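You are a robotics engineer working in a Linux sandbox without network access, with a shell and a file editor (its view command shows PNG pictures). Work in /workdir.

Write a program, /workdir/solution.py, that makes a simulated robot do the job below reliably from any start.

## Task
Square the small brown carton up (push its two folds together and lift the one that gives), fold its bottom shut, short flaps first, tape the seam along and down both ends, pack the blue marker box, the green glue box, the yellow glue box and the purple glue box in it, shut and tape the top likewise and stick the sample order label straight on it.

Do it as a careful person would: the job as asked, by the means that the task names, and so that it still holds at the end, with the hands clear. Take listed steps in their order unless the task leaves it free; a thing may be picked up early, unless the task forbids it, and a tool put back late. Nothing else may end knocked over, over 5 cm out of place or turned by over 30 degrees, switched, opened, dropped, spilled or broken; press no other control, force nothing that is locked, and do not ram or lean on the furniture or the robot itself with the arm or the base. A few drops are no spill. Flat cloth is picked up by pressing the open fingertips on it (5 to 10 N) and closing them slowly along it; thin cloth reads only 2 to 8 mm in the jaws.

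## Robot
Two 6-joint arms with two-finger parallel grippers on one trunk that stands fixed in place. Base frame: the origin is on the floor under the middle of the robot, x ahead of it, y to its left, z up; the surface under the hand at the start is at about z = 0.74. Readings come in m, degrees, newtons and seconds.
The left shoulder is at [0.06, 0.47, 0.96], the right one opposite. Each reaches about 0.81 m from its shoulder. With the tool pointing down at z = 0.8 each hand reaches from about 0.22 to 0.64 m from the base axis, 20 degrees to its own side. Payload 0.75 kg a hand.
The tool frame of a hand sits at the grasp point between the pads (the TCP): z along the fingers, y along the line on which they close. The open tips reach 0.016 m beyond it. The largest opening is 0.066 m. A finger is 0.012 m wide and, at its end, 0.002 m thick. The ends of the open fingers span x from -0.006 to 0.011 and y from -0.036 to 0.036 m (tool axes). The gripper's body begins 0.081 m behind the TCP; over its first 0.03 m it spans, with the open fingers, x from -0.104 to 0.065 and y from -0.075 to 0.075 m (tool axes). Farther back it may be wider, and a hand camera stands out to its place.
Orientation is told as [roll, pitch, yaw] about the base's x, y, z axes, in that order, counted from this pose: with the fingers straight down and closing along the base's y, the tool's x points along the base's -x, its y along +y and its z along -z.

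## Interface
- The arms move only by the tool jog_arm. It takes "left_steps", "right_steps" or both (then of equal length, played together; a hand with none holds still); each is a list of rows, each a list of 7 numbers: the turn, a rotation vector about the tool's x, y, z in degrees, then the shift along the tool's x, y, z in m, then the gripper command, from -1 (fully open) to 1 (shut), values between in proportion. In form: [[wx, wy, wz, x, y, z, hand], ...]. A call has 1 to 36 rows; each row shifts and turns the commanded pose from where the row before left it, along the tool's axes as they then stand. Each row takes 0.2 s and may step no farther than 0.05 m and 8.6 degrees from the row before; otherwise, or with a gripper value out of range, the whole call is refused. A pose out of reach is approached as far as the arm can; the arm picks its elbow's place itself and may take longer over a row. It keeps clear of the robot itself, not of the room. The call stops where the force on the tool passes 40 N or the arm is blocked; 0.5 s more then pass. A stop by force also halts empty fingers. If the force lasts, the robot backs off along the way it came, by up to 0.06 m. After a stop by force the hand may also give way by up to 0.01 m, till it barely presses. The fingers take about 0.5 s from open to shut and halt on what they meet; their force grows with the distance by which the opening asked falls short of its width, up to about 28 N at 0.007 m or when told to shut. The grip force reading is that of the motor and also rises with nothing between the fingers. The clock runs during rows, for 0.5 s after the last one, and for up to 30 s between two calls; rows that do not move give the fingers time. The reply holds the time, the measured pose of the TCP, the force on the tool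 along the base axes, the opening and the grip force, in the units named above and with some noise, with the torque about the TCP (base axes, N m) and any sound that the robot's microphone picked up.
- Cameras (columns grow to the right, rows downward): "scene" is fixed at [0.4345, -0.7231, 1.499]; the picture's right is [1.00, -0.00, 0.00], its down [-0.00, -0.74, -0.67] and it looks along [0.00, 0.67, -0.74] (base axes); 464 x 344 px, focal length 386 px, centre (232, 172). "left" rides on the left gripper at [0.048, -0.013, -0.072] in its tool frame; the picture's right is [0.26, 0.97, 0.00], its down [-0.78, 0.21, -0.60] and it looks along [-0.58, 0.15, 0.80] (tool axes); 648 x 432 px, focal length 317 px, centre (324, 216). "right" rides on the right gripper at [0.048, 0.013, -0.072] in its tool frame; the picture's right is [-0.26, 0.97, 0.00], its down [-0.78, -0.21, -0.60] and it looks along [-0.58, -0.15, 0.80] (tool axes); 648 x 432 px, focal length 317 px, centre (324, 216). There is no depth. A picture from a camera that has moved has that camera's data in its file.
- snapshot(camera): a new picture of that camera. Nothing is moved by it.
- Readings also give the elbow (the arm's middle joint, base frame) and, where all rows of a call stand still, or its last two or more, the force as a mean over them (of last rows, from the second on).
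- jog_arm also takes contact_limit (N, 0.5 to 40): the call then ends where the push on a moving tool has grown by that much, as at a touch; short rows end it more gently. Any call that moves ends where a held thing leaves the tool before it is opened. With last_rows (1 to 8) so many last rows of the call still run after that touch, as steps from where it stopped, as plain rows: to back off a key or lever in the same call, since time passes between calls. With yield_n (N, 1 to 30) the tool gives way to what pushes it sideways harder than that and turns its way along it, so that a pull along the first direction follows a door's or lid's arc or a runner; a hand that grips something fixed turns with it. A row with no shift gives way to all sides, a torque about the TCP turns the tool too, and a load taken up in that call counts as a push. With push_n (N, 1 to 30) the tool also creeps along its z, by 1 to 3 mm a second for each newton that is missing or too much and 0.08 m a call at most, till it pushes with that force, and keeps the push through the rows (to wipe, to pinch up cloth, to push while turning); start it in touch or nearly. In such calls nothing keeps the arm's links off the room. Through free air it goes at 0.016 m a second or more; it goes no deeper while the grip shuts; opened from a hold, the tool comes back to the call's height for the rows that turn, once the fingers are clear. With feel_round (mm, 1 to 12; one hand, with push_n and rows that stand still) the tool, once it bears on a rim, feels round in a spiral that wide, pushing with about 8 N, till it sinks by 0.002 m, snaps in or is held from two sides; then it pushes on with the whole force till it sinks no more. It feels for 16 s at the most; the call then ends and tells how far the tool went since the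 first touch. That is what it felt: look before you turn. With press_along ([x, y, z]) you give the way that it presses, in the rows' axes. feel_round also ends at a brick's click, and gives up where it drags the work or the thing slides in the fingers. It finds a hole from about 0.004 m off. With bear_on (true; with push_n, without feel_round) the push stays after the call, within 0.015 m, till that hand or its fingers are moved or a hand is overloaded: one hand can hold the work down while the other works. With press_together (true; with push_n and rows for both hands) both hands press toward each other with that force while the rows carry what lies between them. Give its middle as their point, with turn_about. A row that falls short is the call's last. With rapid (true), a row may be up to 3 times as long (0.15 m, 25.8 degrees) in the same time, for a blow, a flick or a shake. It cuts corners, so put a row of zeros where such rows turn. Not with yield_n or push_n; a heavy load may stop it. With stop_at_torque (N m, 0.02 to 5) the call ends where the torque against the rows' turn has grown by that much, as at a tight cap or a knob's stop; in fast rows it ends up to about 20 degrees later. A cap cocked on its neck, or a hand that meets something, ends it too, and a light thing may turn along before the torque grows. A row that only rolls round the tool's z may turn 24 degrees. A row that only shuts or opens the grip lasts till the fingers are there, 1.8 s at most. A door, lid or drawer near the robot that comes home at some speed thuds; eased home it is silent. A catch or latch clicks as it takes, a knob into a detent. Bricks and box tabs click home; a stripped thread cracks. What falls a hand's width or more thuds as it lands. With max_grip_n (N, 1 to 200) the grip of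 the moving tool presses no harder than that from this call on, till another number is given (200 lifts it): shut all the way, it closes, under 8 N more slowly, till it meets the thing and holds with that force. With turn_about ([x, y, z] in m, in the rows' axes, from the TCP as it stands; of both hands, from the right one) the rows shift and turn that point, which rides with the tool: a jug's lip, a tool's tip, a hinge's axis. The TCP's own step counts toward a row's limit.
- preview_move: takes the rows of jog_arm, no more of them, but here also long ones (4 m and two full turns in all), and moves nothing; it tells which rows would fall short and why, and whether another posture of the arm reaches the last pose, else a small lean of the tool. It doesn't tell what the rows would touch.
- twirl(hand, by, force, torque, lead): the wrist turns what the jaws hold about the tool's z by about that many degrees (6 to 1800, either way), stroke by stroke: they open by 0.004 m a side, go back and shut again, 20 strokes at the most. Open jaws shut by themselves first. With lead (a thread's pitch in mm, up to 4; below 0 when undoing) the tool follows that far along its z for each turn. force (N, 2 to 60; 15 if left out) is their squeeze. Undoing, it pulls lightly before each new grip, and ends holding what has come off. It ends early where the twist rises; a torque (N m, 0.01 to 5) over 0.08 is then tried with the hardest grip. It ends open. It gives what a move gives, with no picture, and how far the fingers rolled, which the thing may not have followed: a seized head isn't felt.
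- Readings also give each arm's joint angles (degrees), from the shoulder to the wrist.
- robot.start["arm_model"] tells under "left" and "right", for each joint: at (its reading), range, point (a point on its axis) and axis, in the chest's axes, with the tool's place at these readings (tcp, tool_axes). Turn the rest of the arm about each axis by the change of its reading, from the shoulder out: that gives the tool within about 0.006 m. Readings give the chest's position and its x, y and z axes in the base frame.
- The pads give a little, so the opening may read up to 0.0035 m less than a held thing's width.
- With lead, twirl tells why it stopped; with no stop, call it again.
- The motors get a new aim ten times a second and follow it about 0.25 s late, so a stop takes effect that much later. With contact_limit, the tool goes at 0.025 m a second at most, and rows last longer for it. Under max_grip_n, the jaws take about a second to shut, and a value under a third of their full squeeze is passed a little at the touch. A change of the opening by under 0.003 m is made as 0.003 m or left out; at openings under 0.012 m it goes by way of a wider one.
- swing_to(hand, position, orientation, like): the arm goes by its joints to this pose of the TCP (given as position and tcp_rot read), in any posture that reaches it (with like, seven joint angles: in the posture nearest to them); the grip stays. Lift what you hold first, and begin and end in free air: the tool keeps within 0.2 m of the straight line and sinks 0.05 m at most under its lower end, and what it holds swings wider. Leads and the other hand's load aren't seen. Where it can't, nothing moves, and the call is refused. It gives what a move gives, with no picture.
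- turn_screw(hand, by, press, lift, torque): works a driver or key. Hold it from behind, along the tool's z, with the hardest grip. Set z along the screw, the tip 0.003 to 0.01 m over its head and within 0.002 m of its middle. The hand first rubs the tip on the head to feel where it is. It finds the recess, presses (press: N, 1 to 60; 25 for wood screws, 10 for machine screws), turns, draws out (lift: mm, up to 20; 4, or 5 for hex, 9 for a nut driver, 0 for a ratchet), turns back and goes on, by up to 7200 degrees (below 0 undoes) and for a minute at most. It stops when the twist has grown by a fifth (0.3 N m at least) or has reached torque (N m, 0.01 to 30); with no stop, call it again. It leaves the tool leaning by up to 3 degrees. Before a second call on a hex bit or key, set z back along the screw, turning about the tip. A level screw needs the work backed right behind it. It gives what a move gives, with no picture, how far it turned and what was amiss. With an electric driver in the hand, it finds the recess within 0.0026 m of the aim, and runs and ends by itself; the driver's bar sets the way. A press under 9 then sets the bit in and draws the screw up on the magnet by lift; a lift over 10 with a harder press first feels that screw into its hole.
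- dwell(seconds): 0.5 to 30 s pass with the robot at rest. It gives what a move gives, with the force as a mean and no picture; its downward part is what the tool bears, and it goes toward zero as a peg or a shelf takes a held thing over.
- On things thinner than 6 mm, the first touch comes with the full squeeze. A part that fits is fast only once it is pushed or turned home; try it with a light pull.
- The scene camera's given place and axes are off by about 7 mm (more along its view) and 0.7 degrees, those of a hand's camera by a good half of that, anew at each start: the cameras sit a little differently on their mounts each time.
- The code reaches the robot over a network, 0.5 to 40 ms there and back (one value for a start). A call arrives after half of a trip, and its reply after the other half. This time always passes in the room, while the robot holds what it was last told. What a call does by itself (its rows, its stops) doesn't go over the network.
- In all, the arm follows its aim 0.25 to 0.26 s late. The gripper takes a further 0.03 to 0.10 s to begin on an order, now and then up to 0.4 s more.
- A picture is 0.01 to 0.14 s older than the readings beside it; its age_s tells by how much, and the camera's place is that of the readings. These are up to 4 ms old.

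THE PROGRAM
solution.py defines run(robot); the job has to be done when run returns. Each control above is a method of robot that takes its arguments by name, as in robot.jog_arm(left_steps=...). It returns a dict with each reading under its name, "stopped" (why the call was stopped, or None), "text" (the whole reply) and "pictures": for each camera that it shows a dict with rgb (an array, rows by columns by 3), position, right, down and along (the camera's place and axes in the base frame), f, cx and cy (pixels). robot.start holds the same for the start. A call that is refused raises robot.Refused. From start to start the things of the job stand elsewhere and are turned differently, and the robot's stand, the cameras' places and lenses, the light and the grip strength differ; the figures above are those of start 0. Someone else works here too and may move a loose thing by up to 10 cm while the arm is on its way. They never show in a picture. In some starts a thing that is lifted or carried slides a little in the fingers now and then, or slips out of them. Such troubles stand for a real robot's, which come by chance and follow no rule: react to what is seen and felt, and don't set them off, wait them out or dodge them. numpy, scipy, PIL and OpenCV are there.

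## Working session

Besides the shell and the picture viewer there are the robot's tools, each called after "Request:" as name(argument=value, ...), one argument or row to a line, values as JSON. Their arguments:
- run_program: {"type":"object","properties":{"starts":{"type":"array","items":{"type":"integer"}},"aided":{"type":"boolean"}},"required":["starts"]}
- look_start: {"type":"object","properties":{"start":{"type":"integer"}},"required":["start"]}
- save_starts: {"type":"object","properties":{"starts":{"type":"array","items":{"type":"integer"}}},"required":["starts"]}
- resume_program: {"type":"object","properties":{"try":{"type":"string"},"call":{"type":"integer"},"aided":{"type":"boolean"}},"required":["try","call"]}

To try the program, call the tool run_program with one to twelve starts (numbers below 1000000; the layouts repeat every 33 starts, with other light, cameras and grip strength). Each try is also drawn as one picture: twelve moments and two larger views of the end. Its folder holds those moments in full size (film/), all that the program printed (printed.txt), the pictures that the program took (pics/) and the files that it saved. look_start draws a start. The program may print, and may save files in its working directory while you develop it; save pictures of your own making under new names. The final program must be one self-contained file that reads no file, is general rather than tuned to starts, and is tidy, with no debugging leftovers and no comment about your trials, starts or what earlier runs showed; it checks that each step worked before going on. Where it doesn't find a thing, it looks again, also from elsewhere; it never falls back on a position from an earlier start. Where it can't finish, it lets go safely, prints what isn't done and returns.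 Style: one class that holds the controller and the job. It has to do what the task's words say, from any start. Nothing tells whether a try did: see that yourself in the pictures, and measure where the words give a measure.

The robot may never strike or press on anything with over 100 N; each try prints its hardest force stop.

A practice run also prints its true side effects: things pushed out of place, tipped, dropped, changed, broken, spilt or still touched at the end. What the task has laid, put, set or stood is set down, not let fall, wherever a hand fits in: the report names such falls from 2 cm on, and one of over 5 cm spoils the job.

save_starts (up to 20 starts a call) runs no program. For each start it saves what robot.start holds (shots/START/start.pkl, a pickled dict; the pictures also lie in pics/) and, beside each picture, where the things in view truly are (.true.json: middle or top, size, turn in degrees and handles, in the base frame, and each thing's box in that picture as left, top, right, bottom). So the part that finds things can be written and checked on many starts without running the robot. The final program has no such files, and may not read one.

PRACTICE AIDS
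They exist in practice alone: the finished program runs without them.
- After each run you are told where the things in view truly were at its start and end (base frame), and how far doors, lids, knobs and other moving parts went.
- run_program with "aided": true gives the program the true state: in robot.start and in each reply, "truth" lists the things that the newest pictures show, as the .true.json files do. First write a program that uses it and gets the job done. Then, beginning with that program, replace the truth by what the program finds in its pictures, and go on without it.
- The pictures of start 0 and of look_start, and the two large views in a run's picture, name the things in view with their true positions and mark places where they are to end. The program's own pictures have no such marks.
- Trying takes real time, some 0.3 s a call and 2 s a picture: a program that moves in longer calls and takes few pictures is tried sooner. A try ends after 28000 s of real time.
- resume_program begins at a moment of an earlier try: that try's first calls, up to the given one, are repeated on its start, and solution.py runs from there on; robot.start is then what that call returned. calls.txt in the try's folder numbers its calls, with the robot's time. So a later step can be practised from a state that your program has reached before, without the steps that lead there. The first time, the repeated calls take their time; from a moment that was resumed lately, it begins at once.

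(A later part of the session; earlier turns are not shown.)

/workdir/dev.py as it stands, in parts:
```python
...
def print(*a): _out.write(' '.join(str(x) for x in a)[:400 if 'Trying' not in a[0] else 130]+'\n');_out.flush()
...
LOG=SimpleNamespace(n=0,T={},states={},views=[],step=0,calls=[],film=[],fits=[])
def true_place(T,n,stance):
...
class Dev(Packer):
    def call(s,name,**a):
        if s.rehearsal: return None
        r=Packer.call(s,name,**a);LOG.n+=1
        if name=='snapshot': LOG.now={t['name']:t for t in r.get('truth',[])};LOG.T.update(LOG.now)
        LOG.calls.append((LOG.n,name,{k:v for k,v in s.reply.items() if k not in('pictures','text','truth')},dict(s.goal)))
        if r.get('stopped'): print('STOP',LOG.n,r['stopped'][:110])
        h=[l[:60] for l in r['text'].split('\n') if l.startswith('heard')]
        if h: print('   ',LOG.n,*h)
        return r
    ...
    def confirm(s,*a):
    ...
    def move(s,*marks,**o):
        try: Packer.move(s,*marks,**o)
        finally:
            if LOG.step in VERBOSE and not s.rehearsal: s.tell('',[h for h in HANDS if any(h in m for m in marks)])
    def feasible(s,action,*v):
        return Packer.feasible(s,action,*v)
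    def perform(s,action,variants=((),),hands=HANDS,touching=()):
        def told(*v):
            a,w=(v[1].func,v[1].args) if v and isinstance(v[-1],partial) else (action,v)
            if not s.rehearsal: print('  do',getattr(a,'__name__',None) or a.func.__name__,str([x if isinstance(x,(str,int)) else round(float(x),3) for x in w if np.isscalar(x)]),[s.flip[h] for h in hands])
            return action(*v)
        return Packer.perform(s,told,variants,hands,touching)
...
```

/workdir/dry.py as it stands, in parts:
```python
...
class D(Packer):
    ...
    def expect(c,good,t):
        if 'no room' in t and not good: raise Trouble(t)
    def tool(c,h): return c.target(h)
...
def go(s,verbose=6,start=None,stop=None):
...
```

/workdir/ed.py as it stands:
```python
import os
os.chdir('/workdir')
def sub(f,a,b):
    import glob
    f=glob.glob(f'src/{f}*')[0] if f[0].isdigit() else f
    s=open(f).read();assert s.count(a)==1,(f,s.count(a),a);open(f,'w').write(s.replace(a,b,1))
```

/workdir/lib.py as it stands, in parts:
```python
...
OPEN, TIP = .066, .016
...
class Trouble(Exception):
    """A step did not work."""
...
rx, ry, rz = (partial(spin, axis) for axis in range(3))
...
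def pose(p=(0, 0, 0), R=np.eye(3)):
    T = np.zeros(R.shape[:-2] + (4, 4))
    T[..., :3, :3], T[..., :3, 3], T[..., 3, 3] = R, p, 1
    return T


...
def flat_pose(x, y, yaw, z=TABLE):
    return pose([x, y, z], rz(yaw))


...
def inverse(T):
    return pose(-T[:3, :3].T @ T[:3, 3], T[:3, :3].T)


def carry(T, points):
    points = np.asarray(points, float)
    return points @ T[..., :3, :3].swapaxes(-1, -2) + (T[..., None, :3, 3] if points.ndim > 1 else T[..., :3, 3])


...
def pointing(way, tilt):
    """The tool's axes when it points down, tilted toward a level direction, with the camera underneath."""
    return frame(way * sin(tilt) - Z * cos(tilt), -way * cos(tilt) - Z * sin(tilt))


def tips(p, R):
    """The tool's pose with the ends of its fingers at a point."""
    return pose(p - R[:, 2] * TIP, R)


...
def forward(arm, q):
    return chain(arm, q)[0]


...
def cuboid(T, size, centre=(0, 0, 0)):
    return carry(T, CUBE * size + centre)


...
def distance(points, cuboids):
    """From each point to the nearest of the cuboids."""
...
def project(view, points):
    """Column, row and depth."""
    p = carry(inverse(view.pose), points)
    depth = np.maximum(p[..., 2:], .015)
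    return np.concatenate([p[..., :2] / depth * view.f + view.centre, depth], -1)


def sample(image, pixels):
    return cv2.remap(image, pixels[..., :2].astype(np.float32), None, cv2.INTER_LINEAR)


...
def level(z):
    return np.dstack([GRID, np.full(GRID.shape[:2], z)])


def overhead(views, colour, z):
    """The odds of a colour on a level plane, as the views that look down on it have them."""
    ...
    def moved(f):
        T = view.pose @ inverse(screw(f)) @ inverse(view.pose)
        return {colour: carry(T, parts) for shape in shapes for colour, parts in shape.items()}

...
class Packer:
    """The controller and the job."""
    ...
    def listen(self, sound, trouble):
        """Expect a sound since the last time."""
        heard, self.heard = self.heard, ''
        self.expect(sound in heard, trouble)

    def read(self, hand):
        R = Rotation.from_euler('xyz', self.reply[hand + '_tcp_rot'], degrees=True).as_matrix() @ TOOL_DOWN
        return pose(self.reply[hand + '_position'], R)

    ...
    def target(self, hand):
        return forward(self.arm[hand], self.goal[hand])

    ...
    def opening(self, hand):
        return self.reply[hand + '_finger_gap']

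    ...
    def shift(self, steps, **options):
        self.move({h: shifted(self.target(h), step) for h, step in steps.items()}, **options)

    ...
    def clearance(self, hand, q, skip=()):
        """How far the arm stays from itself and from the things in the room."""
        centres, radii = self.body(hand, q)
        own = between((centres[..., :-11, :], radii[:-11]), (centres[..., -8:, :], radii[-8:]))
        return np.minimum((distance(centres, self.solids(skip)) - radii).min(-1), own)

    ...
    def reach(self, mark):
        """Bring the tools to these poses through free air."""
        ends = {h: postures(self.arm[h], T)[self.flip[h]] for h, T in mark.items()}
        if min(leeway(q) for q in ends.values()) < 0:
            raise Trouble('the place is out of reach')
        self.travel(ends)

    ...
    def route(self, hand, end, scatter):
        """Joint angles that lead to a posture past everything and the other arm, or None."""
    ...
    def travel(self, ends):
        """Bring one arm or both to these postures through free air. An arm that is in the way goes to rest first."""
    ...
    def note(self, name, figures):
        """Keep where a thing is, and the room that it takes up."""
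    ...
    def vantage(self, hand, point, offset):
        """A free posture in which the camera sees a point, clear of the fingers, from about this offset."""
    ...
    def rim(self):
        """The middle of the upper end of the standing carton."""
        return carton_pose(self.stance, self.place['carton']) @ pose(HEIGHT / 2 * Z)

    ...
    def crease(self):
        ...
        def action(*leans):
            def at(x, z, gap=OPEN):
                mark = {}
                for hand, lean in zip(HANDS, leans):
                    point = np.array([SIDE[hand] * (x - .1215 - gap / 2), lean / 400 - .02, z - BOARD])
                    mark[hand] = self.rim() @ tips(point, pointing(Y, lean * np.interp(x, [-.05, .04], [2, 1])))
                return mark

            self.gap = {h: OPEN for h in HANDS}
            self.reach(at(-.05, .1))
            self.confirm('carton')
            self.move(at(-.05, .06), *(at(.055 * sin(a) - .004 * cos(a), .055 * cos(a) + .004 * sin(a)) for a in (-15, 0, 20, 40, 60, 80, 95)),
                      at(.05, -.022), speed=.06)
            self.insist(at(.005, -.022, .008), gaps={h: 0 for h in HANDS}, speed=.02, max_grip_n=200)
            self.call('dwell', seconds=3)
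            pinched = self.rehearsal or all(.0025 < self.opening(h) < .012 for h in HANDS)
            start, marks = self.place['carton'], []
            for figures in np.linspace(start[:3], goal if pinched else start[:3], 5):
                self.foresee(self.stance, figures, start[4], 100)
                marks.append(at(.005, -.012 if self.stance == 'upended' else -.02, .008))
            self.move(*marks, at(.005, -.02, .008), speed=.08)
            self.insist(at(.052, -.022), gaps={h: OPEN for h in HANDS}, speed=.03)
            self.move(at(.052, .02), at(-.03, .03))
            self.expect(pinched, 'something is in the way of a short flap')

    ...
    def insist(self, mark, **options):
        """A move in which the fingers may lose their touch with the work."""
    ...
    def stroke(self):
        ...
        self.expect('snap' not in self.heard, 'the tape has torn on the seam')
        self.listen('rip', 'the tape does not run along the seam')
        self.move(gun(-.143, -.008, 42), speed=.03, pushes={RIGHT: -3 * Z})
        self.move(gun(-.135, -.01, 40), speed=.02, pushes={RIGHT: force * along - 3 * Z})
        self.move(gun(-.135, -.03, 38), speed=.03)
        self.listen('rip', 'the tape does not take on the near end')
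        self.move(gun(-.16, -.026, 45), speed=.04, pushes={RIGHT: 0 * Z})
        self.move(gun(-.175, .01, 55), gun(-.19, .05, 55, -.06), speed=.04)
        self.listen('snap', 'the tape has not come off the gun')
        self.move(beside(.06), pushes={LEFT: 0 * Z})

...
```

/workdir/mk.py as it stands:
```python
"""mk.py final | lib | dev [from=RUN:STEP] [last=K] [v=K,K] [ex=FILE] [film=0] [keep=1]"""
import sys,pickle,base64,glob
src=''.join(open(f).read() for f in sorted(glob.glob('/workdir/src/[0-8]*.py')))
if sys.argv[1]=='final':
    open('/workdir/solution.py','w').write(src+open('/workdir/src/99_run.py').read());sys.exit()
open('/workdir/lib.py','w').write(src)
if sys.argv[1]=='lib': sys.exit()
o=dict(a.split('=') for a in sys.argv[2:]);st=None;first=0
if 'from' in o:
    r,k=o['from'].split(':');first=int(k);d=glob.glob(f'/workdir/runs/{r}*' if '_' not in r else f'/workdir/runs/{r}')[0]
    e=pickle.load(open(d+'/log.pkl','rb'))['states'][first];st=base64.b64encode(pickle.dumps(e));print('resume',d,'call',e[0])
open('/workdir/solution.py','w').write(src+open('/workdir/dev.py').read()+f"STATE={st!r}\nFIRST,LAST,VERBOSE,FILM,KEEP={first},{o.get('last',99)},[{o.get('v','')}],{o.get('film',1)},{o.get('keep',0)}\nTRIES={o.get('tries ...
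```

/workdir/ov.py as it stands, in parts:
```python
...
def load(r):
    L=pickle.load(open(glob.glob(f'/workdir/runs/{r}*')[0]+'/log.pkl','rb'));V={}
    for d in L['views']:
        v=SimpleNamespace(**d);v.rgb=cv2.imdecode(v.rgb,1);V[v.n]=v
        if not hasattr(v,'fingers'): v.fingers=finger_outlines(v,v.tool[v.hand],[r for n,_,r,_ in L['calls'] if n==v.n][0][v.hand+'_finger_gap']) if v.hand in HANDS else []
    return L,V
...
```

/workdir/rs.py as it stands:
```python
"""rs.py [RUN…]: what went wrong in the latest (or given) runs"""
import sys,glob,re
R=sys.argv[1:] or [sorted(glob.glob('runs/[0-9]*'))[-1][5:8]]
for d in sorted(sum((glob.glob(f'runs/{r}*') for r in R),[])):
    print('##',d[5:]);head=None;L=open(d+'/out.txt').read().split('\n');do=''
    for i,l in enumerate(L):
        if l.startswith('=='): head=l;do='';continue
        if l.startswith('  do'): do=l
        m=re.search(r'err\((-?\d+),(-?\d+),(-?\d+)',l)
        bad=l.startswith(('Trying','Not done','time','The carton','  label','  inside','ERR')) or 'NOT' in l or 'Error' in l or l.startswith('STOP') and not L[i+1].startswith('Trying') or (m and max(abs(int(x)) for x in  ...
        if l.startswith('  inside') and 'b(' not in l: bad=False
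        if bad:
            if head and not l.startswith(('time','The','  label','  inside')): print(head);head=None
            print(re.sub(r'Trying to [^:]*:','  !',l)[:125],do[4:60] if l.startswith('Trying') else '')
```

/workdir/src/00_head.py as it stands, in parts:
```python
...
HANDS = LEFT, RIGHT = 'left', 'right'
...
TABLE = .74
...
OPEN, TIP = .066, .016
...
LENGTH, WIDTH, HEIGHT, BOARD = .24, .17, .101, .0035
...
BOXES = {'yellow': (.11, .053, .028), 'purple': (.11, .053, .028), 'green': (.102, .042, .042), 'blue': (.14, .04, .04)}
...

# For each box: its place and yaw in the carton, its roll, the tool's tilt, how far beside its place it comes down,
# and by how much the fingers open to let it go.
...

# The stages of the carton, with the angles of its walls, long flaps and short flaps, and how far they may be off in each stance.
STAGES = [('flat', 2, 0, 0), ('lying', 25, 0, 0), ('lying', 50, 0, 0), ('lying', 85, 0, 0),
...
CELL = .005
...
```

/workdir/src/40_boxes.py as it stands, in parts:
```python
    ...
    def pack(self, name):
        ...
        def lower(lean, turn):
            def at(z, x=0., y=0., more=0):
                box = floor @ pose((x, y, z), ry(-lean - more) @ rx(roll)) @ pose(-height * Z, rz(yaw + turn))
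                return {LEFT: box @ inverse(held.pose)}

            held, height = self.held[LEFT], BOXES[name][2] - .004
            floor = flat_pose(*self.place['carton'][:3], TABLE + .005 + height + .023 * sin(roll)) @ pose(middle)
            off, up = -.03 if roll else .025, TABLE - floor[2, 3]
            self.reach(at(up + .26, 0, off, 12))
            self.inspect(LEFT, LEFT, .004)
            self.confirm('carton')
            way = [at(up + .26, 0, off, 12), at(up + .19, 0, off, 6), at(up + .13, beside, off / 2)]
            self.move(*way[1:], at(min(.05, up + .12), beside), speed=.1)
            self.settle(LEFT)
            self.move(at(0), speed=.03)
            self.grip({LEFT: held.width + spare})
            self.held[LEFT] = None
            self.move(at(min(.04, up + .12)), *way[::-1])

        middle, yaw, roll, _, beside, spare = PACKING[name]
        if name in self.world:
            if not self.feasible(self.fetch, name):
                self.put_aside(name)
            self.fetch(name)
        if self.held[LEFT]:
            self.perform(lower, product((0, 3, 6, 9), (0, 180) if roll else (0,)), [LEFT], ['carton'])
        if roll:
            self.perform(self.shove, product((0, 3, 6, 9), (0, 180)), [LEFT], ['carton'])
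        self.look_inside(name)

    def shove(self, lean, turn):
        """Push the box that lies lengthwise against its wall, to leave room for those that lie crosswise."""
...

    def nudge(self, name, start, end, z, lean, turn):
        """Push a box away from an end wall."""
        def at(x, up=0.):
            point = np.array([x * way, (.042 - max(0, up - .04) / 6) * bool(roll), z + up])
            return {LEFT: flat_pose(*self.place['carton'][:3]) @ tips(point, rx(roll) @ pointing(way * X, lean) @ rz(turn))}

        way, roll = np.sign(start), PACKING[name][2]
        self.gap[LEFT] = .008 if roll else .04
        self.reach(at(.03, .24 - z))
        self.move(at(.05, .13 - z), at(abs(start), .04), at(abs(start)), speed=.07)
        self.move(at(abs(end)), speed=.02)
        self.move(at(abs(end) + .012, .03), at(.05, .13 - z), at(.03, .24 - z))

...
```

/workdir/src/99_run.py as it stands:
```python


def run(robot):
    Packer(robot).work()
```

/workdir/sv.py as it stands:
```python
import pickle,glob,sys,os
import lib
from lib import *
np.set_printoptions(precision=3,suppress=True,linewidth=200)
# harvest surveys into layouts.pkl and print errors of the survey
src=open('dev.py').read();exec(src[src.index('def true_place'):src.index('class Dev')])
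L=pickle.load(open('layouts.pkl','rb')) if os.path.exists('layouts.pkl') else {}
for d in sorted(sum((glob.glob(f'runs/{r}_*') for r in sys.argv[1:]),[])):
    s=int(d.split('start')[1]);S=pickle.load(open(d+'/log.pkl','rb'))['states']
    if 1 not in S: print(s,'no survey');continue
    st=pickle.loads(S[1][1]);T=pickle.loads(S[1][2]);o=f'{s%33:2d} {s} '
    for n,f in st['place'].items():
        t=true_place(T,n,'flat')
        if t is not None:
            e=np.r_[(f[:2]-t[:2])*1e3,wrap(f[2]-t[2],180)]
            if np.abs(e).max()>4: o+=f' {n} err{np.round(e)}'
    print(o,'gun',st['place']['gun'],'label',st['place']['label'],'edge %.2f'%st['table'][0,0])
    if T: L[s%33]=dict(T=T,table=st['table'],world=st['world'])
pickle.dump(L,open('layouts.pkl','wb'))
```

```bash
cd /workdir && python3 mk.py lib && python3 - <<'E'
import pickle,lib
from lib import *
np.set_printoptions(precision=3,suppress=True,linewidth=200)
L=pickle.load(open('runs/097_start113/log.pkl','rb'))
c=Packer.__new__(Packer);vars(c).update(pickle.loads(L['states'][14][1]))
G={n:g for n,_,_,g in L['calls']}
print(c.place['carton'],c.gap,c.held)
a,b=G[400][LEFT],G[401][LEFT];print(a,b)
W=inverse(flat_pose(*c.place['carton'][:3]))
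for q in np.linspace(a,b,14):
    T=forward(c.arm[LEFT],q)
    print(carry(W@T,[(0,.033,TIP),(0,-.033,TIP)]).ravel()*1e3,round(c.clearance(LEFT,q)*1e3))
print(len(c.route(LEFT,b,1)))
E
```

```text
[  0.388   0.025 -25.2    90.284 -17.479 -23.709 -23.064 -24.502] {'left': 0.066, 'right': 0.066} {'left': None, 'right': None}
[ 44.993  20.023  61.747  17.961  80.516 103.589] [ 71.187  13.654 100.856  -2.141  64.715 135.215]
[-56.637  29.095 326.081   8.053  25.714 338.721] 53
[-67.657  19.584 312.209  -2.572  16.767 322.792] 53
[-79.412  10.895 298.392 -14.027   8.614 307.089] 53
[-91.841   3.081 284.665 -26.236   1.303 291.657] 53
[-104.878   -3.813  271.062  -39.118   -5.126  276.536] 53
[-118.454   -9.748  257.617  -52.59   -10.64   261.761] 53
[-132.498  -14.691  244.361  -66.569  -15.211  247.367] 53
[-146.935  -18.614  231.325  -80.968  -18.82   233.381] 53
[-161.69   -21.496  218.538  -95.702  -21.455  219.831] 45
[-176.683  -23.322  206.027 -110.687  -23.109  206.737] 38
[-191.838  -24.085  193.82  -125.84   -23.782  194.118] 33
[-207.077  -23.782  181.94  -141.078  -23.48   181.99 ] 14
[-222.323  -22.417  170.41  -156.323  -22.214  170.364] -4
[-237.5   -20.    159.25 -171.5   -20.    159.25] 2
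2
```

```bash
cd /workdir && grep -h 'inside\|nudge\|lay too' runs/095_*/out.txt runs/096_*/out.txt runs/094_start111/out.txt | cut -c1-120; cat t_li.py | head -20; sed -n 1,60p dry.py
```

```text
  do nudge [20, 180] [0]
  inside y(26,56,27,-2,10)
Trying to pack the yellow box: the yellow box lay too far from the middle
  do nudge [20, 180] [0]
  inside y(17,58,25,-1,7)
Trying to pack the yellow box: the yellow box lay too far from the middle
  do nudge [20, 180] [0]
  inside y(18,58,23,0,5)
Trying to pack the yellow box: the yellow box lay too far from the middle
  inside y(17,58,23,0,5)
  inside y(16,58,22,0,4) p(29,-30,22,-89,8)
  inside y(17,58,21,0,3) p(35,-29,21,-90,8) g(-22,-29,29,-86,13)
  do nudge [20, 180] [0]
  inside y(17,58,21,0,3) p(35,-29,21,-90,8) g(-23,-29,28,-86,10) b(-2,-9,66,-88,10)
Trying to pack the blue box: the blue box lay too far from the middle
  inside y(17,58,21,0,3) p(34,-30,21,-90,8) g(-24,-30,27,-86,7) b(-15,-9,67,-90,7)
  do nudge [20, 180] [0]
  inside y(27,55,29,-3,11)
Trying to pack the yellow box: the yellow box lay too far from the middle
  do nudge [20, 180] [0]
  inside y(15,59,26,1,9)
Trying to pack the yellow box: the yellow box lay too far from the middle
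  do nudge [20, 180] [0]
  inside y(17,58,25,0,7)
Trying to pack the yellow box: the yellow box lay too far from the middle
  inside y(16,58,24,0,6)
  do nudge [20, 180] [0]
  inside y(16,59,23,1,5) p(46,-29,24,-89,2)
Trying to pack the purple box: the purple box lay too far from the middle
  inside y(16,59,22,1,4) p(29,-29,22,-89,8)
  inside y(-1,59,24,0,0)
  inside y(-1,58,22,0,1) p(28,-30,21,-89,6)
  inside y(-2,59,21,0,0) p(31,-29,21,-89,7) g(-27,-29,27,-88,7)
  inside y(-2,59,21,0,0) p(31,-29,21,-89,7) g(-27,-29,27,-88,7) b(-5,-10,66,-89,7)
from ov import *
for r in sys.argv[1:]:
  for d in sorted(glob.glob(f'runs/{r}*')):
    L,V=load(d[5:]);o=d[5:]
    for k,name in enumerate(BOXES,10):
        W=[v for v in V.values() if v.step==k and v.hand==LEFT]
        if not W: continue
        view=W[-1];rim=carton_pose('upright',view.place['carton'])@pose(HEIGHT/2*Z);top=.005+PACKING[name][0][2]+BOXES[name][2]
        points = level(TABLE + top)
        inside = distance(points, [cuboid(rim, (LENGTH, WIDTH, 1))]) == 0
        cast = np.median(sample(view.rgb, project(view, points))[inside], axis=0) / view.white
        view.white, view.odds = view.white * np.sqrt(cast / cast.mean()), {}
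        along = carry(inverse(rim), points[inside & (overhead([view], name, TABLE + top) > .2)])[:, 0]
        o+=f' {name[0]} {len(along)} {np.round(np.percentile(along,[3,97])*1e3)} lim {1e3*(.122 - np.sqrt(.084 ** 2 - (.099 - top) ** 2)):.0f}' if len(along) else ' none'
    print(o)
"""kinematic dry run of the whole job on layouts; everything goes as foreseen"""
import lib,sys,json,glob,pickle,time,traceback,os
from lib import *
np.set_printoptions(precision=3,suppress=True,linewidth=220)
def layout(s):
    T={}
    for f in glob.glob(f'shots/{s}/pics/*.true.json'):
        for t in json.load(open(f))['things']: T[t['name']]=t
    for f in glob.glob(f'runs/065_start{s}/views.pkl'): T.update(pickle.load(open(f,'rb'))[1])
    if os.path.exists('layouts.pkl'): T.update(pickle.load(open('layouts.pkl','rb')).get(s,{}).get('T',{}))
    return T
from t_v import truth
class D(Packer):
    def __init__(c,s):
        Packer.__init__(c,SimpleNamespace(start={h+k:v for h in HANDS for k,v in(('_tcp_rot',[0,0,0]),('_position',[0,0,0]),('_joint angles',[0]*7),('_finger_gap',0))}))
        c.goal={h:REST for h in HANDS};T=layout(s);c.why={};c.adrift={h:False for h in HANDS};c.moved=[]
        c.mount={h:pose([.048,-.013*SIDE[h],-.072],frame([-.58,.15*SIDE[h],.8],[.26*SIDE[h],.97,0])) for h in HANDS}
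        for n in('carton','gun','label',*BOXES):
            try: f=truth(T,n)
            except (IndexError,KeyError):
                if n!='gun': raise Trouble('no '+n)
                f=np.array([.45,-.58,0])
            if n in('label','gun'): f[2]=wrap(f[2],180)
            c.note(n,np.r_[f,2,0,0,0,0] if n=='carton' else f)
        P=np.vstack([np.vstack(c.world[n]) for n in c.world if n in c.place and n!='gun'])
        dy=np.clip(c.place['carton'][1]+.085,-.1,.12)
        c.home=dict(c.place);c.table=block([P[:,0].min()-.03,-.7,0],[.8,max(P[:,1].max()+.01,.47),1]);c.world['leaflet']=[cuboid(flat_pose(max(.62,c.place['carton'][0]+.25),0,0)@pose(R=ry(35)),(.03,.5,.34),(.01,0,.17))]
        L=pickle.load(open('layouts.pkl','rb')).get(s) if os.path.exists('layouts.pkl') else None
        if os.path.exists(f'/tmp/sv{s}.pkl'): L=pickle.load(open(f'/tmp/sv{s}.pkl','rb'))
        if L: c.table=L['table'];c.world['leaflet']=L['world']['leaflet']
    def survey(c): pass
    def call(c,*a,**k): pass
    def expect(c,good,t):
        if 'no room' in t and not good: raise Trouble(t)
    def tool(c,h): return c.target(h)
    def confirm(c,*a): pass
    def inspect(c,*a,**k): pass
    def find_label(c): c.park(RIGHT);return np.zeros(3)
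    def look_inside(c,n): c.gap[LEFT]=OPEN;c.travel({LEFT:c.vantage(LEFT,c.rim()[:3,3],np.array([-.02,.03,.33]))})
    def picture(c,h): pass
    def align_scene(c): pass
    def feel_table(c): pass
    def recognise(c,*a): return True
    def slide(c,g):
        if not c.rehearsal: c.moved.append('slide'+c.title[:9]+str(np.round(g,3)))
        Packer.slide(c,g)
    def put_aside(c,n):
        if c.rehearsal: return Packer.put_aside(c,n)
        WHY.clear();c.moved.append('?'+n[0]+str(np.round(c.place[n],2)));Packer.put_aside(c,n);c.moved.pop();c.moved.append(n[0])
    def pick(c,n,*g):
        if not c.rehearsal and (len(g)>3 and (g[0]%180 or g[2] or g[3] or not 0<g[1]<30)): c.moved.insert(0,n[0]+str(g).replace(' ',''))
        Packer.pick(c,n,*g)
    def tow(c,n,*g):
        if not c.rehearsal: c.moved.insert(0,'TOW'+n[0]+str(np.round(g,2)))
        Packer.tow(c,n,*g)
    def probe(c,m): c.move(m,speed=.08)
    def play(c,paths,hold=1,gaps=None,pushes=None,**o):
        if c.rehearsal: return c.imagine(paths,gaps or {})
        c.gap.update(gaps or {})
        for h in paths: c.goal[h]=paths[h][-1]
```

```bash
cd /workdir && python3 - <<'E'
from ed import *
s=open('src/00_head.py').read()
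a=s.index("# For each box: its place and yaw");b=s.index("# The stages of the carton")
s=s[:a]+"""# For each box: its place and yaw in the carton, its roll, the tool's tilt, and by how much the fingers open to let it go.
PACKING = {'yellow': ((0, .04, 0), 0, 18, 0, .006), 'purple': ((.045, -.03, 0), -90, 0, 22, .006),
           'green': ((-.011, -.028, 0), -90, 0, 22, .005), 'blue': ((-.01, -.006, .041), -90, 0, 22, .02)}

# After each box: between which marks along the carton the middles of boxes must lie, for the next box and the short flaps.
MARKS = {'yellow': [('yellow', -.008, .008)], 'purple': [('purple', .038, .058)],
         'green': [('purple', 0, .034), ('green', -.023, 0)], 'blue': [('blue', -.016, -.003)]}

"""+s[b:]
open('src/00_head.py','w').write(s)
sub('40',"at(up + .13, beside, off / 2)]","at(up + .13, off / 2)]")
sub('40',"at(min(.05, up + .12), beside), speed","at(min(.05, up + .12)), speed")
sub('40',"""            def at(z, x=0., y=0., more=0):
                box = floor @ pose((x, y, z), ry""","""            def at(z, y=0., more=0):
                box = floor @ pose((0, y, z), ry""")
sub('40',"self.reach(at(up + .26, 0, off, 12))","self.reach(at(up + .26, off, 12))")
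sub('40',"way = [at(up + .26, 0, off, 12), at(up + .19, 0, off, 6),","way = [at(up + .26, off, 12), at(up + .19, off, 6),")
sub('40',"middle, yaw, roll, _, beside, spare = PACKING[name]","middle, yaw, roll, _, spare = PACKING[name]")
sub('40',"""            self.perform(lower, product((0, 3, 6, 9), (0, 180) if roll else (0,)), [LEFT], ['carton'])
""","""            leans = sorted((0, 3, 6, 9), key=lambda lean: abs(lean - 120 * middle[0]))
            self.perform(lower, product(leans, (0, 180) if roll else (0,)), [LEFT], ['carton'])
""")
sub('40',"""        self.look_inside(name)

""","""        for marks in MARKS[name]:
            self.arrange(*marks)
        del self.place[name]

""")
s=open('src/40_boxes.py').read()
s=s[:s.index("    def nudge(")]+'''    def nudge(self, name, start, end, lean, turn):
        """Push a box along the carton, from one place of its middle to another."""
        def at(x, up=0.):
            point = np.array([x, .042 - max(0, up - .04) / 6 if roll else -.012, z + up])
            return {LEFT: flat_pose(*self.place['carton'][:3]) @ tips(point, rx(roll) @ pointing(side * X, lean) @ rz(turn))}

        middle, _, roll, *_ = PACKING[name]
        side, z = np.sign(start - end), max(middle[2] + BOXES[name][2] - .019, .025)
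        behind = side * (BOXES[name][0 if roll else 1] / 2 + .013)
        start, end = np.clip(start + behind + side * .012, -.1, .1), end + behind
        self.gap[LEFT] = .008 if roll else .056
        self.reach(at(.3 * start, .24 - z))
        self.move(at(.5 * start, .13 - z), at(start, .04), at(start), speed=.07)
        self.move(at(end), speed=.02)
        self.move(at(end + side * .012, .03), at(.5 * start, .13 - z), at(.3 * start, .24 - z))

    def look_inside(self, name):
        """How far along the carton the middle of a packed box lies."""
        if self.rehearsal:
            return PACKING[name][0][0]
        self.gap[LEFT] = OPEN
        self.travel({LEFT: self.vantage(LEFT, self.rim()[:3, 3], np.array([-.02, .03, .33]))})
        view, top = self.confirm('carton', LEFT), TABLE + .006 + PACKING[name][0][2] + BOXES[name][2]
        points = level(top)
        inside = distance(points, [cuboid(self.rim(), (LENGTH, WIDTH, 1))]) == 0
        cast = np.median(sample(view.rgb, project(view, points))[inside], axis=0) / view.white
        view.white, view.odds = view.white * np.sqrt(cast / cast.mean()), {}
        along = carry(inverse(self.rim()), points[inside & (overhead([view], name, top) > .2)])[:, 0]
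        if len(along) * CELL ** 2 < .001:
            self.note(name, self.place['carton'][:3])
            raise Trouble(f'the {name} box is not in the carton')
        return np.percentile(along, [8, 92]).mean()

    def arrange(self, name, low, high):
        """Nudge a packed box till its middle lies between two marks."""
        for _ in range(1 if self.rehearsal else 3):
            middle = self.look_inside(name)
            if low <= middle <= high:
                return
            self.perform(partial(self.nudge, name, middle, np.clip(middle, low + .006, high - .006)),
                         product((20, 12, 28), (180, 0)), [LEFT], ['carton'])
'''
open('src/40_boxes.py','w').write(s)
sub('50',"""            self.insist(at(.005, -.022, .008), gaps""","""            self.expect(all(self.tool(h)[2, 3] < self.target(h)[2, 3] + .015 for h in HANDS), 'a short flap is not folded in')
            self.insist(at(.005, -.022, .008), gaps""")
sub('50',"all(.0025 < self.opening(h) < .012","all(.0038 < self.opening(h) < .012")
sub('60',"""        self.listen('snap', 'the tape has not come""","""        for _ in range(2):
            if not self.rehearsal and 'snap' not in self.heard:
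                self.shift({RIGHT: .04 * (Z - Y)}, speed=.04)
        self.listen('snap', 'the tape has not come""")
s=open('dev.py').read()
s=s.replace("""        if s.rehearsal: return
        try: Packer.look_inside(s,n)
        finally:
            f=true_place(LOG.T,'carton','upright');o='  inside'
""","""        if s.rehearsal: return Packer.look_inside(s,n)
        u=9
        try: u=Packer.look_inside(s,n);return u
        finally:
            f=true_place(LOG.T,'carton','upright');o=f'  inside {n[0]}={u*1e3:.0f}'
""")
s=s.replace("    def feasible(s,action,*v):\n        return Packer.feasible(s,action,*v)\n","""    def route(s,h,end,k):
        c=s.clearance(h,end)
        if c<.012: print('  tight',h,'%.0f'%(c*1e3))
        return Packer.route(s,h,end,k)
""")
open('dev.py','w').write(s)
s=open('dry.py').read()
s=s.replace("def look_inside(c,n): c.gap[LEFT]=OPEN;c.travel({LEFT:c.vantage(LEFT,c.rim()[:3,3],np.array([-.02,.03,.33]))})","""def look_inside(c,n):
        if not c.rehearsal: c.gap[LEFT]=OPEN;c.travel({LEFT:c.vantage(LEFT,c.rim()[:3,3],np.array([-.02,.03,.33]))})
        c.seen=getattr(c,'seen',0)+(not c.rehearsal)
        return .03 if c.seen>3 and n=='purple' else PACKING[n][0][0]
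    def route(c,h,end,k):
        d=c.clearance(h,end)
        if d<.012: c.moved.append(f'T{c.title[:14]}{h[0]}{d*1e3:.0f}')
        return Packer.route(c,h,end,k)""")
open('dry.py','w').write(s)
E
python3 mk.py lib; time OMP_NUM_THREADS=1 python3 dry.py 0 14 16 17 21 2>&1 | cut -c1-700
```

```text
 0 0.41,-0.03,-90 0.36,0.00,-90 ['p', 'b', 'y', 'slidefold the [  0.37  -0.05 -20.  ]'] FAIL fold the long bottom flaps: the arms cannot get at it
      self.reach(at(first, .05)) | the place is out of reach [0, 0]
      self.reach(at(start[:3], .045, .03)) | the place is out of reach [0, 0]
14 0.41,-0.05,-100 0.36,0.00,-90 ['p', 'y', 'b', 'slidefold the [  0.37  -0.05 -20.  ]'] FAIL fold the long bottom flaps: the arms cannot get at it
      self.reach(at(first, .05)) | the place is out of reach [0, 0]
      self.reach(at(start[:3], .045, .03)) | the place is out of reach [0, 0]
16 0.39,-0.03,-100 0.36,0.00,-90 ['g', 'b', 'y', 'slidefold the [  0.37  -0.05 -20.  ]'] FAIL fold the long bottom flaps: the arms cannot get at it
      self.reach(at(first, .05)) | the place is out of reach [0, 0]
      self.reach(at(start[:3], .045, .03)) | the place is out of reach [0, 0]
17 0.43,-0.05,-90 0.36,0.00,-90 ['p', 'g', 'slidefold the [  0.37  -0.05 -20.  ]'] FAIL fold the long bottom flaps: the arms cannot get at it
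      self.reach(at(first, .05)) | the place is out of reach [0, 0]
      self.reach(at(start[:3], .045, .03)) | the place is out of reach [0, 0]
21 0.43,-0.05,-100 0.36,0.00,-90 ['g', 'y', 'b', 'slidefold the [  0.37  -0.05 -20.  ]'] FAIL fold the long bottom flaps: the arms cannot get at it
      self.reach(at(first, .05)) | the place is out of reach [0, 0]
      self.reach(at(start[:3], .045, .03)) | the place is out of reach [0, 0]
ok
real	0m17.863s
user	0m34.414s
sys	0m0.259s
```

```bash
cd /workdir && sed -i "s/('_finger_gap',0)/('_finger_gap',.005)/" dry.py && time OMP_NUM_THREADS=1 python3 dry.py 0 14 16 17 21 2>&1 | cut -c1-700
```

```text
 0 0.41,-0.03,-90 0.37,-0.05,-20 0.37,-0.05,-20 p b y Ttape the topr5 ok 9s
14 0.41,-0.05,-100 0.37,-0.05,-20 0.37,-0.05,-20 p y b ok 10s
16 0.39,-0.03,-100 0.37,-0.05,-20 0.37,-0.05,-20 g b y Ttape the topr5 ok 15s
17 0.43,-0.05,-90 0.37,-0.05,-20 0.37,-0.05,-20 b(0,45,0,0) p g b ok 11s
21 0.43,-0.05,-100 0.37,-0.05,-20 0.37,-0.05,-20 g y b Ttape the topr5 ok 11s
ok
real	0m33.076s
user	0m55.967s
sys	0m0.535s
```

```bash
cd /workdir && python3 mk.py dev && sed -i "s/if l.startswith('  inside') and 'b(' not in l: bad=False/if l.startswith('  inside y='): bad=False\n        if l.startswith('  tight') and int(l.split()[-1])<4: bad=True/" rs.py
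```

```text
(no output)
```

Request:
run_program(
  starts=[121,122,123,124],
  aided=true,
)

```text
start 121: the program ran to its end; ended at 1021 s after 519 calls; force stops 0; side effects: none; picture: runs/101_start121/film.png
truly, at the start (base frame, m): small brown carton middle [0.38, 0.125, 0.742], turned -90.0 degrees; blue marker box middle [0.536, 0.323, 0.76], turned 87.0 degrees; small brown carton inside top [0.335, 0.125, 0.828], turned -90.0 degrees; green glue box middle [0.475, 0.524, 0.761], turned -72.0 degrees; yellow glue box middle [0.436, 0.326, 0.754], turned 143.0 degrees; purple glue box middle [0.24, 0.461, 0.754], turned 119.0 degrees; sample order label middle [0.475, -0.26, 0.815], turned -90.0 degrees; small brown carton back bottom flap middle [0.286, -0.045, 0.752], turned to 0.0 degrees (shut 90.0, open 0.0); small brown carton front bottom flap middle [0.286, 0.125, 0.742], turned to 0.0 degrees (shut 90.0, open 0.0); small brown carton back wall middle [0.38, -0.045, 0.752], turned to 178.0 degrees (shut 90.0, open 0.0); small brown carton left bottom flap middle [0.29, 0.16, 0.749], turned to 0.0 degrees (shut 90.0, open 0.0); small brown carton left wall middle [0.38, 0.16, 0.749], turned to 2.0 degrees (shut 90.0, open 0.0); small brown carton back top flap middle [0.474, -0.045, 0.752], turned to 0.0 degrees (shut 90.0, open 0.0); small brown carton front top flap middle [0.474, 0.125, 0.742], turned to 0.0 degrees (shut 90.0, open 0.0); small brown carton left top flap middle [0.47, 0.16, 0.749], turned to 0.0 degrees (shut 90.0, open 0.0); label feeder middle [0.501, -0.26, 0.777], turned -90.0 degrees
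truly, at the end (base frame, m): small brown carton middle [0.337, -0.138, 0.792], turned 159.0 degrees; sample order label middle [0.351, -0.093, 0.845], turned -111.0 degrees; blue tape gun middle [0.428, -0.393, 0.769], turned 0.0 degrees; label feeder middle [0.501, -0.26, 0.777], turned -90.0 degrees; small brown carton front top flap middle [0.353, -0.097, 0.843], turned to 90.6 degrees (shut 90.0, open 0.0)
truly, parts that move: small brown carton back bottom flap turns from 90 (shut) to 0 (open) degrees: 0 at the start, 0 to 90.6 on the way, 90.2 at the end; small brown carton front bottom flap turns from 90 (shut) to 0 (open) degrees: 0 at the start, -0.7 to 90.6 on the way, 90.1 at the end; small brown carton back wall turns from 90 (shut) to 0 (open) degrees: 178 at the start, 46.5 to 178 on the way, 92.1 at the end; small brown carton left bottom flap turns from 90 (shut) to 0 (open) degrees: 0 at the start, -0.3 to 172 on the way, 89.8 at the end; small brown carton left wall turns from 90 (shut) to 0 (open) degrees: 2 at the start, 2 to 133.5 on the way, 87.9 at the end; small brown carton back top flap turns from 90 (shut) to 0 (open) degrees: 0 at the start, -40.2 to 90.6 on the way, 90.5 at the end; small brown carton front top flap turns from 90 (shut) to 0 (open) degrees: 0 at the start, -39.3 to 90.6 on the way, 90.6 at the end; small brown carton left top flap turns from 90 (shut) to 0 (open) degrees: 0 at the start, -40.2 to 172 on the way, 103.6 at the end

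start 122: the program ran to its end; ended at 1017 s after 556 calls; force stops 0; side effects: none; picture: runs/101_start122/film.png
truly, at the start (base frame, m): small brown carton middle [0.472, -0.032, 0.742], turned -102.0 degrees; blue marker box middle [0.491, 0.222, 0.76], turned 139.0 degrees; small brown carton inside top [0.429, -0.023, 0.828], turned -102.0 degrees; green glue box middle [0.488, 0.455, 0.761], turned 14.0 degrees; yellow glue box middle [0.315, 0.192, 0.754], turned -123.0 degrees; purple glue box middle [0.353, 0.383, 0.754], turned 86.0 degrees; sample order label middle [0.617, -0.342, 0.815], turned -103.0 degrees; small brown carton back bottom flap middle [0.344, -0.178, 0.752], turned to 0.0 degrees (shut 90.0, open 0.0); small brown carton right bottom flap middle [0.341, -0.214, 0.745], turned to -0.0 degrees (shut 90.0, open 0.0); small brown carton front bottom flap middle [0.381, -0.012, 0.742], turned to 0.0 degrees (shut 90.0, open 0.0); small brown carton back wall middle [0.436, -0.198, 0.752], turned to 178.0 degrees (shut 90.0, open 0.0); small brown carton left bottom flap middle [0.392, 0.021, 0.749], turned to 0.0 degrees (shut 90.0, open 0.0); small brown carton right wall middle [0.429, -0.233, 0.745], turned to 2.0 degrees (shut 90.0, open 0.0); small brown carton left wall middle [0.48, 0.002, 0.749], turned to 2.0 degrees (shut 90.0, open 0.0); small brown carton back top flap middle [0.528, -0.218, 0.752], turned to 0.0 degrees (shut 90.0, open 0.0); small brown carton right top flap middle [0.517, -0.252, 0.745], turned to -0.0 degrees (shut 90.0, open 0.0)
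truly, at the end (base frame, m): small brown carton middle [0.338, -0.135, 0.792], turned 158.0 degrees; sample order label middle [0.355, -0.09, 0.845], turned -111.0 degrees; blue tape gun middle [0.452, -0.512, 0.769], turned 0.0 degrees; small brown carton front top flap middle [0.354, -0.094, 0.843], turned to 90.6 degrees (shut 90.0, open 0.0)
truly, parts that move: small brown carton back bottom flap turns from 90 (shut) to 0 (open) degrees: 0 at the start, -1.5 to 90.6 on the way, 90.2 at the end; small brown carton right bottom flap turns from 90 (shut) to 0 (open) degrees: -0 at the start, -1.1 to 172 on the way, 89.9 at the end; small brown carton front bottom flap turns from 90 (shut) to 0 (open) degrees: 0 at the start, -1.5 to 90.6 on the way, 90.2 at the end; small brown carton back wall turns from 90 (shut) to 0 (open) degrees: 178 at the start, 45.9 to 178 on the way, 92.2 at the end; small brown carton left bottom flap turns from 90 (shut) to 0 (open) degrees: 0 at the start, -0.7 to 172 on the way, 89.8 at the end; small brown carton right wall turns from 90 (shut) to 0 (open) degrees: 2 at the start, 2 to 134.1 on the way, 87.8 at the end; small brown carton left wall turns from 90 (shut) to 0 (open) degrees: 2 at the start, 2 to 134.1 on the way, 87.8 at the end; small brown carton back top flap turns from 90 (shut) to 0 (open) degrees: 0 at the start, -40.5 to 90.6 on the way, 90.5 at the end

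start 123: the program ran to its end; ended at 625 s after 336 calls; force stops 0; side effects: none; picture: runs/101_start123/film.png
truly, at the start (base frame, m): small brown carton middle [0.359, -0.008, 0.742], turned -78.0 degrees; blue marker box middle [0.407, 0.415, 0.76], turned 31.0 degrees; small brown carton inside top [0.315, -0.017, 0.828], turned -78.0 degrees; green glue box middle [0.604, 0.195, 0.761], turned -88.0 degrees; yellow glue box middle [0.338, 0.205, 0.754], turned -96.0 degrees; purple glue box middle [0.241, 0.26, 0.754], turned -118.0 degrees; sample order label middle [0.505, -0.338, 0.815], turned -79.0 degrees; small brown carton left wall middle [0.351, 0.027, 0.749], turned to 2.0 degrees (shut 90.0, open 0.0); small brown carton back wall middle [0.393, -0.174, 0.752], turned to 178.0 degrees (shut 90.0, open 0.0); small brown carton front bottom flap middle [0.267, -0.027, 0.742], turned to 0.0 degrees (shut 90.0, open 0.0); small brown carton left bottom flap middle [0.263, 0.008, 0.749], turned to 0.0 degrees (shut 90.0, open 0.0); small brown carton back bottom flap middle [0.301, -0.193, 0.752], turned to 0.0 degrees (shut 90.0, open 0.0); small brown carton front top flap middle [0.45, 0.012, 0.742], turned to 0.0 degrees (shut 90.0, open 0.0); small brown carton left top flap middle [0.439, 0.045, 0.749], turned to 0.0 degrees (shut 90.0, open 0.0); small brown carton back top flap middle [0.485, -0.155, 0.752], turned to 0.0 degrees (shut 90.0, open 0.0); label feeder middle [0.53, -0.333, 0.777], turned -79.0 degrees
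truly, at the end (base frame, m): small brown carton middle [0.348, -0.052, 0.792], turned 154.0 degrees; blue marker box middle [0.407, 0.415, 0.76], turned 31.0 degrees; green glue box middle [0.439, 0.519, 0.761], turned 180.0 degrees; yellow glue box middle [0.266, 0.422, 0.754], turned 0.0 degrees; purple glue box middle [0.298, 0.521, 0.754], turned 1.0 degrees; sample order label middle [0.505, -0.338, 0.815], turned -79.0 degrees; small brown carton back top flap middle [0.425, 0.119, 0.884], turned to -19.3 degrees (shut 90.0, open 0.0); blue tape gun middle [0.407, -0.524, 0.769], turned 24.0 degrees; label feeder middle [0.53, -0.333, 0.777], turned -79.0 degrees; small brown carton right top flap middle [0.26, 0.086, 0.88], turned to -20.2 degrees (shut 90.0, open 0.0); small brown carton front top flap middle [0.342, -0.065, 0.884], turned to -18.8 degrees (shut 90.0, open 0.0); small brown carton back wall middle [0.419, 0.106, 0.792], turned to 91.8 degrees (shut 90.0, open 0.0)
truly, parts that move: small brown carton left wall turns from 90 (shut) to 0 (open) degrees: 2 at the start, 2 to 133.4 on the way, 88.2 at the end; small brown carton back wall turns from 90 (shut) to 0 (open) degrees: 178 at the start, 46.6 to 178 on the way, 91.8 at the end; small brown carton front bottom flap turns from 90 (shut) to 0 (open) degrees: 0 at the start, -1 to 90.7 on the way, 90.6 at the end; small brown carton left bottom flap turns from 90 (shut) to 0 (open) degrees: 0 at the start, -0.3 to 172 on the way, 100.6 at the end; small brown carton back bottom flap turns from 90 (shut) to 0 (open) degrees: 0 at the start, -0.2 to 90.7 on the way, 90.6 at the end; small brown carton front top flap turns from 90 (shut) to 0 (open) degrees: 0 at the start, -38.2 to 1.4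 on the way, -18.8 at the end; small brown carton left top flap turns from 90 (shut) to 0 (open) degrees: 0 at the start, -40.4 to 0 on the way, -20.1 at the end; small brown carton back top flap turns from 90 (shut) to 0 (open) degrees: 0 at the start, -39.3 to 0.5 on the way, -19.3 at the end

start 124: the program ran to its end; ended at 937 s after 506 calls; force stops 0; side effects: none; picture: runs/101_start124/film.png
truly, at the start (base frame, m): small brown carton middle [0.326, -0.019, 0.742], turned -84.0 degrees; blue marker box middle [0.556, 0.132, 0.76], turned -2.0 degrees; small brown carton inside top [0.282, -0.024, 0.828], turned -84.0 degrees; green glue box middle [0.567, 0.332, 0.761], turned -139.0 degrees; yellow glue box middle [0.416, 0.232, 0.754], turned -90.0 degrees; purple glue box middle [0.374, 0.362, 0.754], turned -50.0 degrees; sample order label middle [0.542, -0.381, 0.815], turned -114.0 degrees; small brown carton left top flap middle [0.412, 0.025, 0.749], turned to 0.0 degrees (shut 90.0, open 0.0); small brown carton left wall middle [0.323, 0.016, 0.749], turned to 2.0 degrees (shut 90.0, open 0.0); small brown carton front top flap middle [0.42, -0.009, 0.742], turned to 0.0 degrees (shut 90.0, open 0.0); small brown carton left bottom flap middle [0.233, 0.006, 0.749], turned to 0.0 degrees (shut 90.0, open 0.0); small brown carton front bottom flap middle [0.233, -0.029, 0.742], turned to 0.0 degrees (shut 90.0, open 0.0); small brown carton back bottom flap middle [0.251, -0.198, 0.752], turned to 0.0 degrees (shut 90.0, open 0.0); small brown carton back wall middle [0.344, -0.188, 0.752], turned to 178.0 degrees (shut 90.0, open 0.0); small brown carton right bottom flap middle [0.259, -0.233, 0.745], turned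 to -0.0 degrees (shut 90.0, open 0.0); small brown carton right wall middle [0.348, -0.223, 0.745], turned to 2.0 degrees (shut 90.0, open 0.0)
truly, at the end (base frame, m): small brown carton middle [0.333, -0.135, 0.792], turned 158.0 degrees; blue marker box middle [0.351, -0.059, 0.806], turned 69.0 degrees; sample order label middle [0.542, -0.381, 0.815], turned -114.0 degrees; small brown carton front top flap middle [0.347, -0.103, 0.869], turned to 53.5 degrees (shut 90.0, open 0.0); label feeder middle [0.566, -0.391, 0.777], turned -114.0 degrees; blue tape gun middle [0.47, -0.572, 0.769], turned 8.0 degrees; small brown carton left top flap middle [0.436, -0.086, 0.832], turned to 99.1 degrees (shut 90.0, open 0.0)
truly, parts that move: small brown carton left top flap turns from 90 (shut) to 0 (open) degrees: 0 at the start, -40.6 to 164.9 on the way, 99.1 at the end; small brown carton left wall turns from 90 (shut) to 0 (open) degrees: 2 at the start, 2 to 133.9 on the way, 87.7 at the end; small brown carton front top flap turns from 90 (shut) to 0 (open) degrees: 0 at the start, -39.5 to 90.5 on the way, 53.5 at the end; small brown carton left bottom flap turns from 90 (shut) to 0 (open) degrees: 0 at the start, -0.8 to 172 on the way, 89.8 at the end; small brown carton front bottom flap turns from 90 (shut) to 0 (open) degrees: 0 at the start, -1 to 90.7 on the way, 90.2 at the end; small brown carton back bottom flap turns from 90 (shut) to 0 (open) degrees: 0 at the start, 0 to 90.5 on the way, 90.2 at the end; small brown carton back wall turns from 90 (shut) to 0 (open) degrees: 178 at the start, 46.1 to 178 on the way, 92.3 at the end; small brown carton right bottom flap turns from 90 (shut) to 0 (open) degrees: -0 at the start, -1.5 to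 167.7 on the way, 89.9 at the end
```

```bash
cd /workdir && python3 rs.py; python3 sv.py 101 >/dev/null 2>&1
```

```text
## 101_start121
== 1 make room n39 t45
  ! the yellow is not where it was  carry_off [0, 10, 0, 0] [0]
  inside p=42 y(1,58,22,0,1) p(41,-28,22,-90,0) 
  inside p=47 y(1,58,22,0,1) p(47,-28,22,86,0) g(-15,-24,25,-88,0) 
  inside p=36 y(1,59,22,0,0) p(34,-30,21,-89,0) g(-14,-23,25,-88,0) 
  inside p=35 y(1,58,21,0,0) p(34,-29,21,-88,0) g(-14,-23,25,-88,0) 
  inside g=-15 y(1,59,21,0,0) p(34,-29,21,-88,0) g(-14,-23,25,-88,0) 
  inside b=-10 y(1,59,21,0,0) p(34,-29,21,-88,0) g(-14,-23,25,-88,0) b(-9,-5,66,-89,0) 
  label (0,0,0) 0.99 88 
The carton is packed, taped and labelled. 
time 1020.8 calls 519 
## 101_start122
== 10 pack the yellow box n276 t498
  ! the yellow is not where it was  pick [0, 0, 0] [0]
  inside p=46 y(5,59,26,0,5) p(47,-29,22,-88,1) 
  inside p=48 y(5,59,26,0,4) p(47,-30,22,-89,1) g(-12,-26,25,-89,0) 
  inside p=36 y(4,58,25,0,3) p(34,-29,21,-87,0) g(-14,-27,25,-87,0) 
  inside p=36 y(4,59,24,0,3) p(34,-29,21,-87,0) g(-14,-26,25,-87,0) 
  inside g=-14 y(5,59,23,0,2) p(34,-29,21,-87,0) g(-14,-27,25,-87,0) 
  inside b=-6 y(5,59,23,0,2) p(34,-29,21,-87,0) g(-14,-27,25,-87,0) b(-6,-8,66,-89,0) 
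== 17 put the gun back n479 t879
  ! the gun is not where it was  action [50, 0, 0] [0]
  label (3,1,0) 0.99 88 
The carton is packed, taped and labelled. 
time 1017.3 calls 556 
## 101_start123
== 10 pack the yellow box n274 t515
  ! the yellow box is not in the fingers  pick [0, 0, 0] [0]
  ! the yellow box is not in the fingers  pick [0, 0, 0] [0]
  ! the yellow box is not in the fingers  pick [0, 0, 0] [0]
Not done: pack the yellow box; pack the purple box; pack the green box; pack the blue box; fold the short top flaps; fold the 
time 625.1 calls 336 
## 101_start124
== 1 make room n39 t45
  see 90 carton  (431,-52,-91,2,0,0,0,0) moved(1,-2,-1) err(9,6,0) 0.97 367 
== 5 fold the long bottom flaps n159 t263
  see 170 carton  (367,-43,-20,90,57,100,52,100) moved(-2,1,0) err(5,8,0) 0.96 314 
== 6 tape the bottom n172 t286
  see 219 carton  (370,-42,-20,89,93,100,88,100) moved(3,2,0) err(8,6,0) 0.98 208 
== 8 turn the carton over n230 t402
  see 247 carton  (382,25,-26,91,2,1,3,-3) moved(2,0,-1) err(9,5,1) 0.95 299 
  inside p=44 y(2,59,26,0,4) p(47,-28,22,-89,0) 
  inside p=45 y(2,59,26,0,4) p(47,-28,22,-89,0) g(-12,-28,25,-89,0) 
  inside p=33 y(1,59,24,0,2) p(34,-29,21,-88,0) g(-13,-29,25,-88,0) 
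  inside g=-17 y(1,59,24,0,2) p(34,-29,21,-88,0) g(-13,-29,25,-88,0) 
  inside b=-12 y(0,58,24,0,2) p(34,-29,21,-88,0) g(-13,-29,25,-88,0) b(-8,-9,66,-88,0) 
== 14 fold the short top flaps n378 t704
  see 391 carton  (372,-49,-21,91,-19,101,-15,100) moved(2,1,-1) err(8,6,1) 0.91 293 
== 15 fold the long top flaps n393 t733
  see 404 carton  (372,-49,-22,91,56,100,57,100) moved(0,-1,0) err(8,5,0) 0.95 350 
== 16 tape the top n406 t755
  ! the gun is not where it was  action [50, 0] [0]
  see 420 gun  (481,-562,9) moved(11,5,1) err(13,10,2) 0.90 237 
  ! the tape does not take on the far end  stroke [] [0, 0]
  see 460 carton  (372,-49,-22,91,92,100,65,100) moved(0,0,0) err(8,5,0) 0.97 194 
  ! the tape does not take on the far end  stroke [] [0, 0]
  ! the gun is not where it was  action [50, 0, 0] [0]
  see 503 gun  (483,-561,10) moved(13,5,2) err(13,11,2) 0.90 239 
Not done: tape the top; put the gun back; stick the label on; rub the label down; take the hands away 
time 936.6 calls 506 
```

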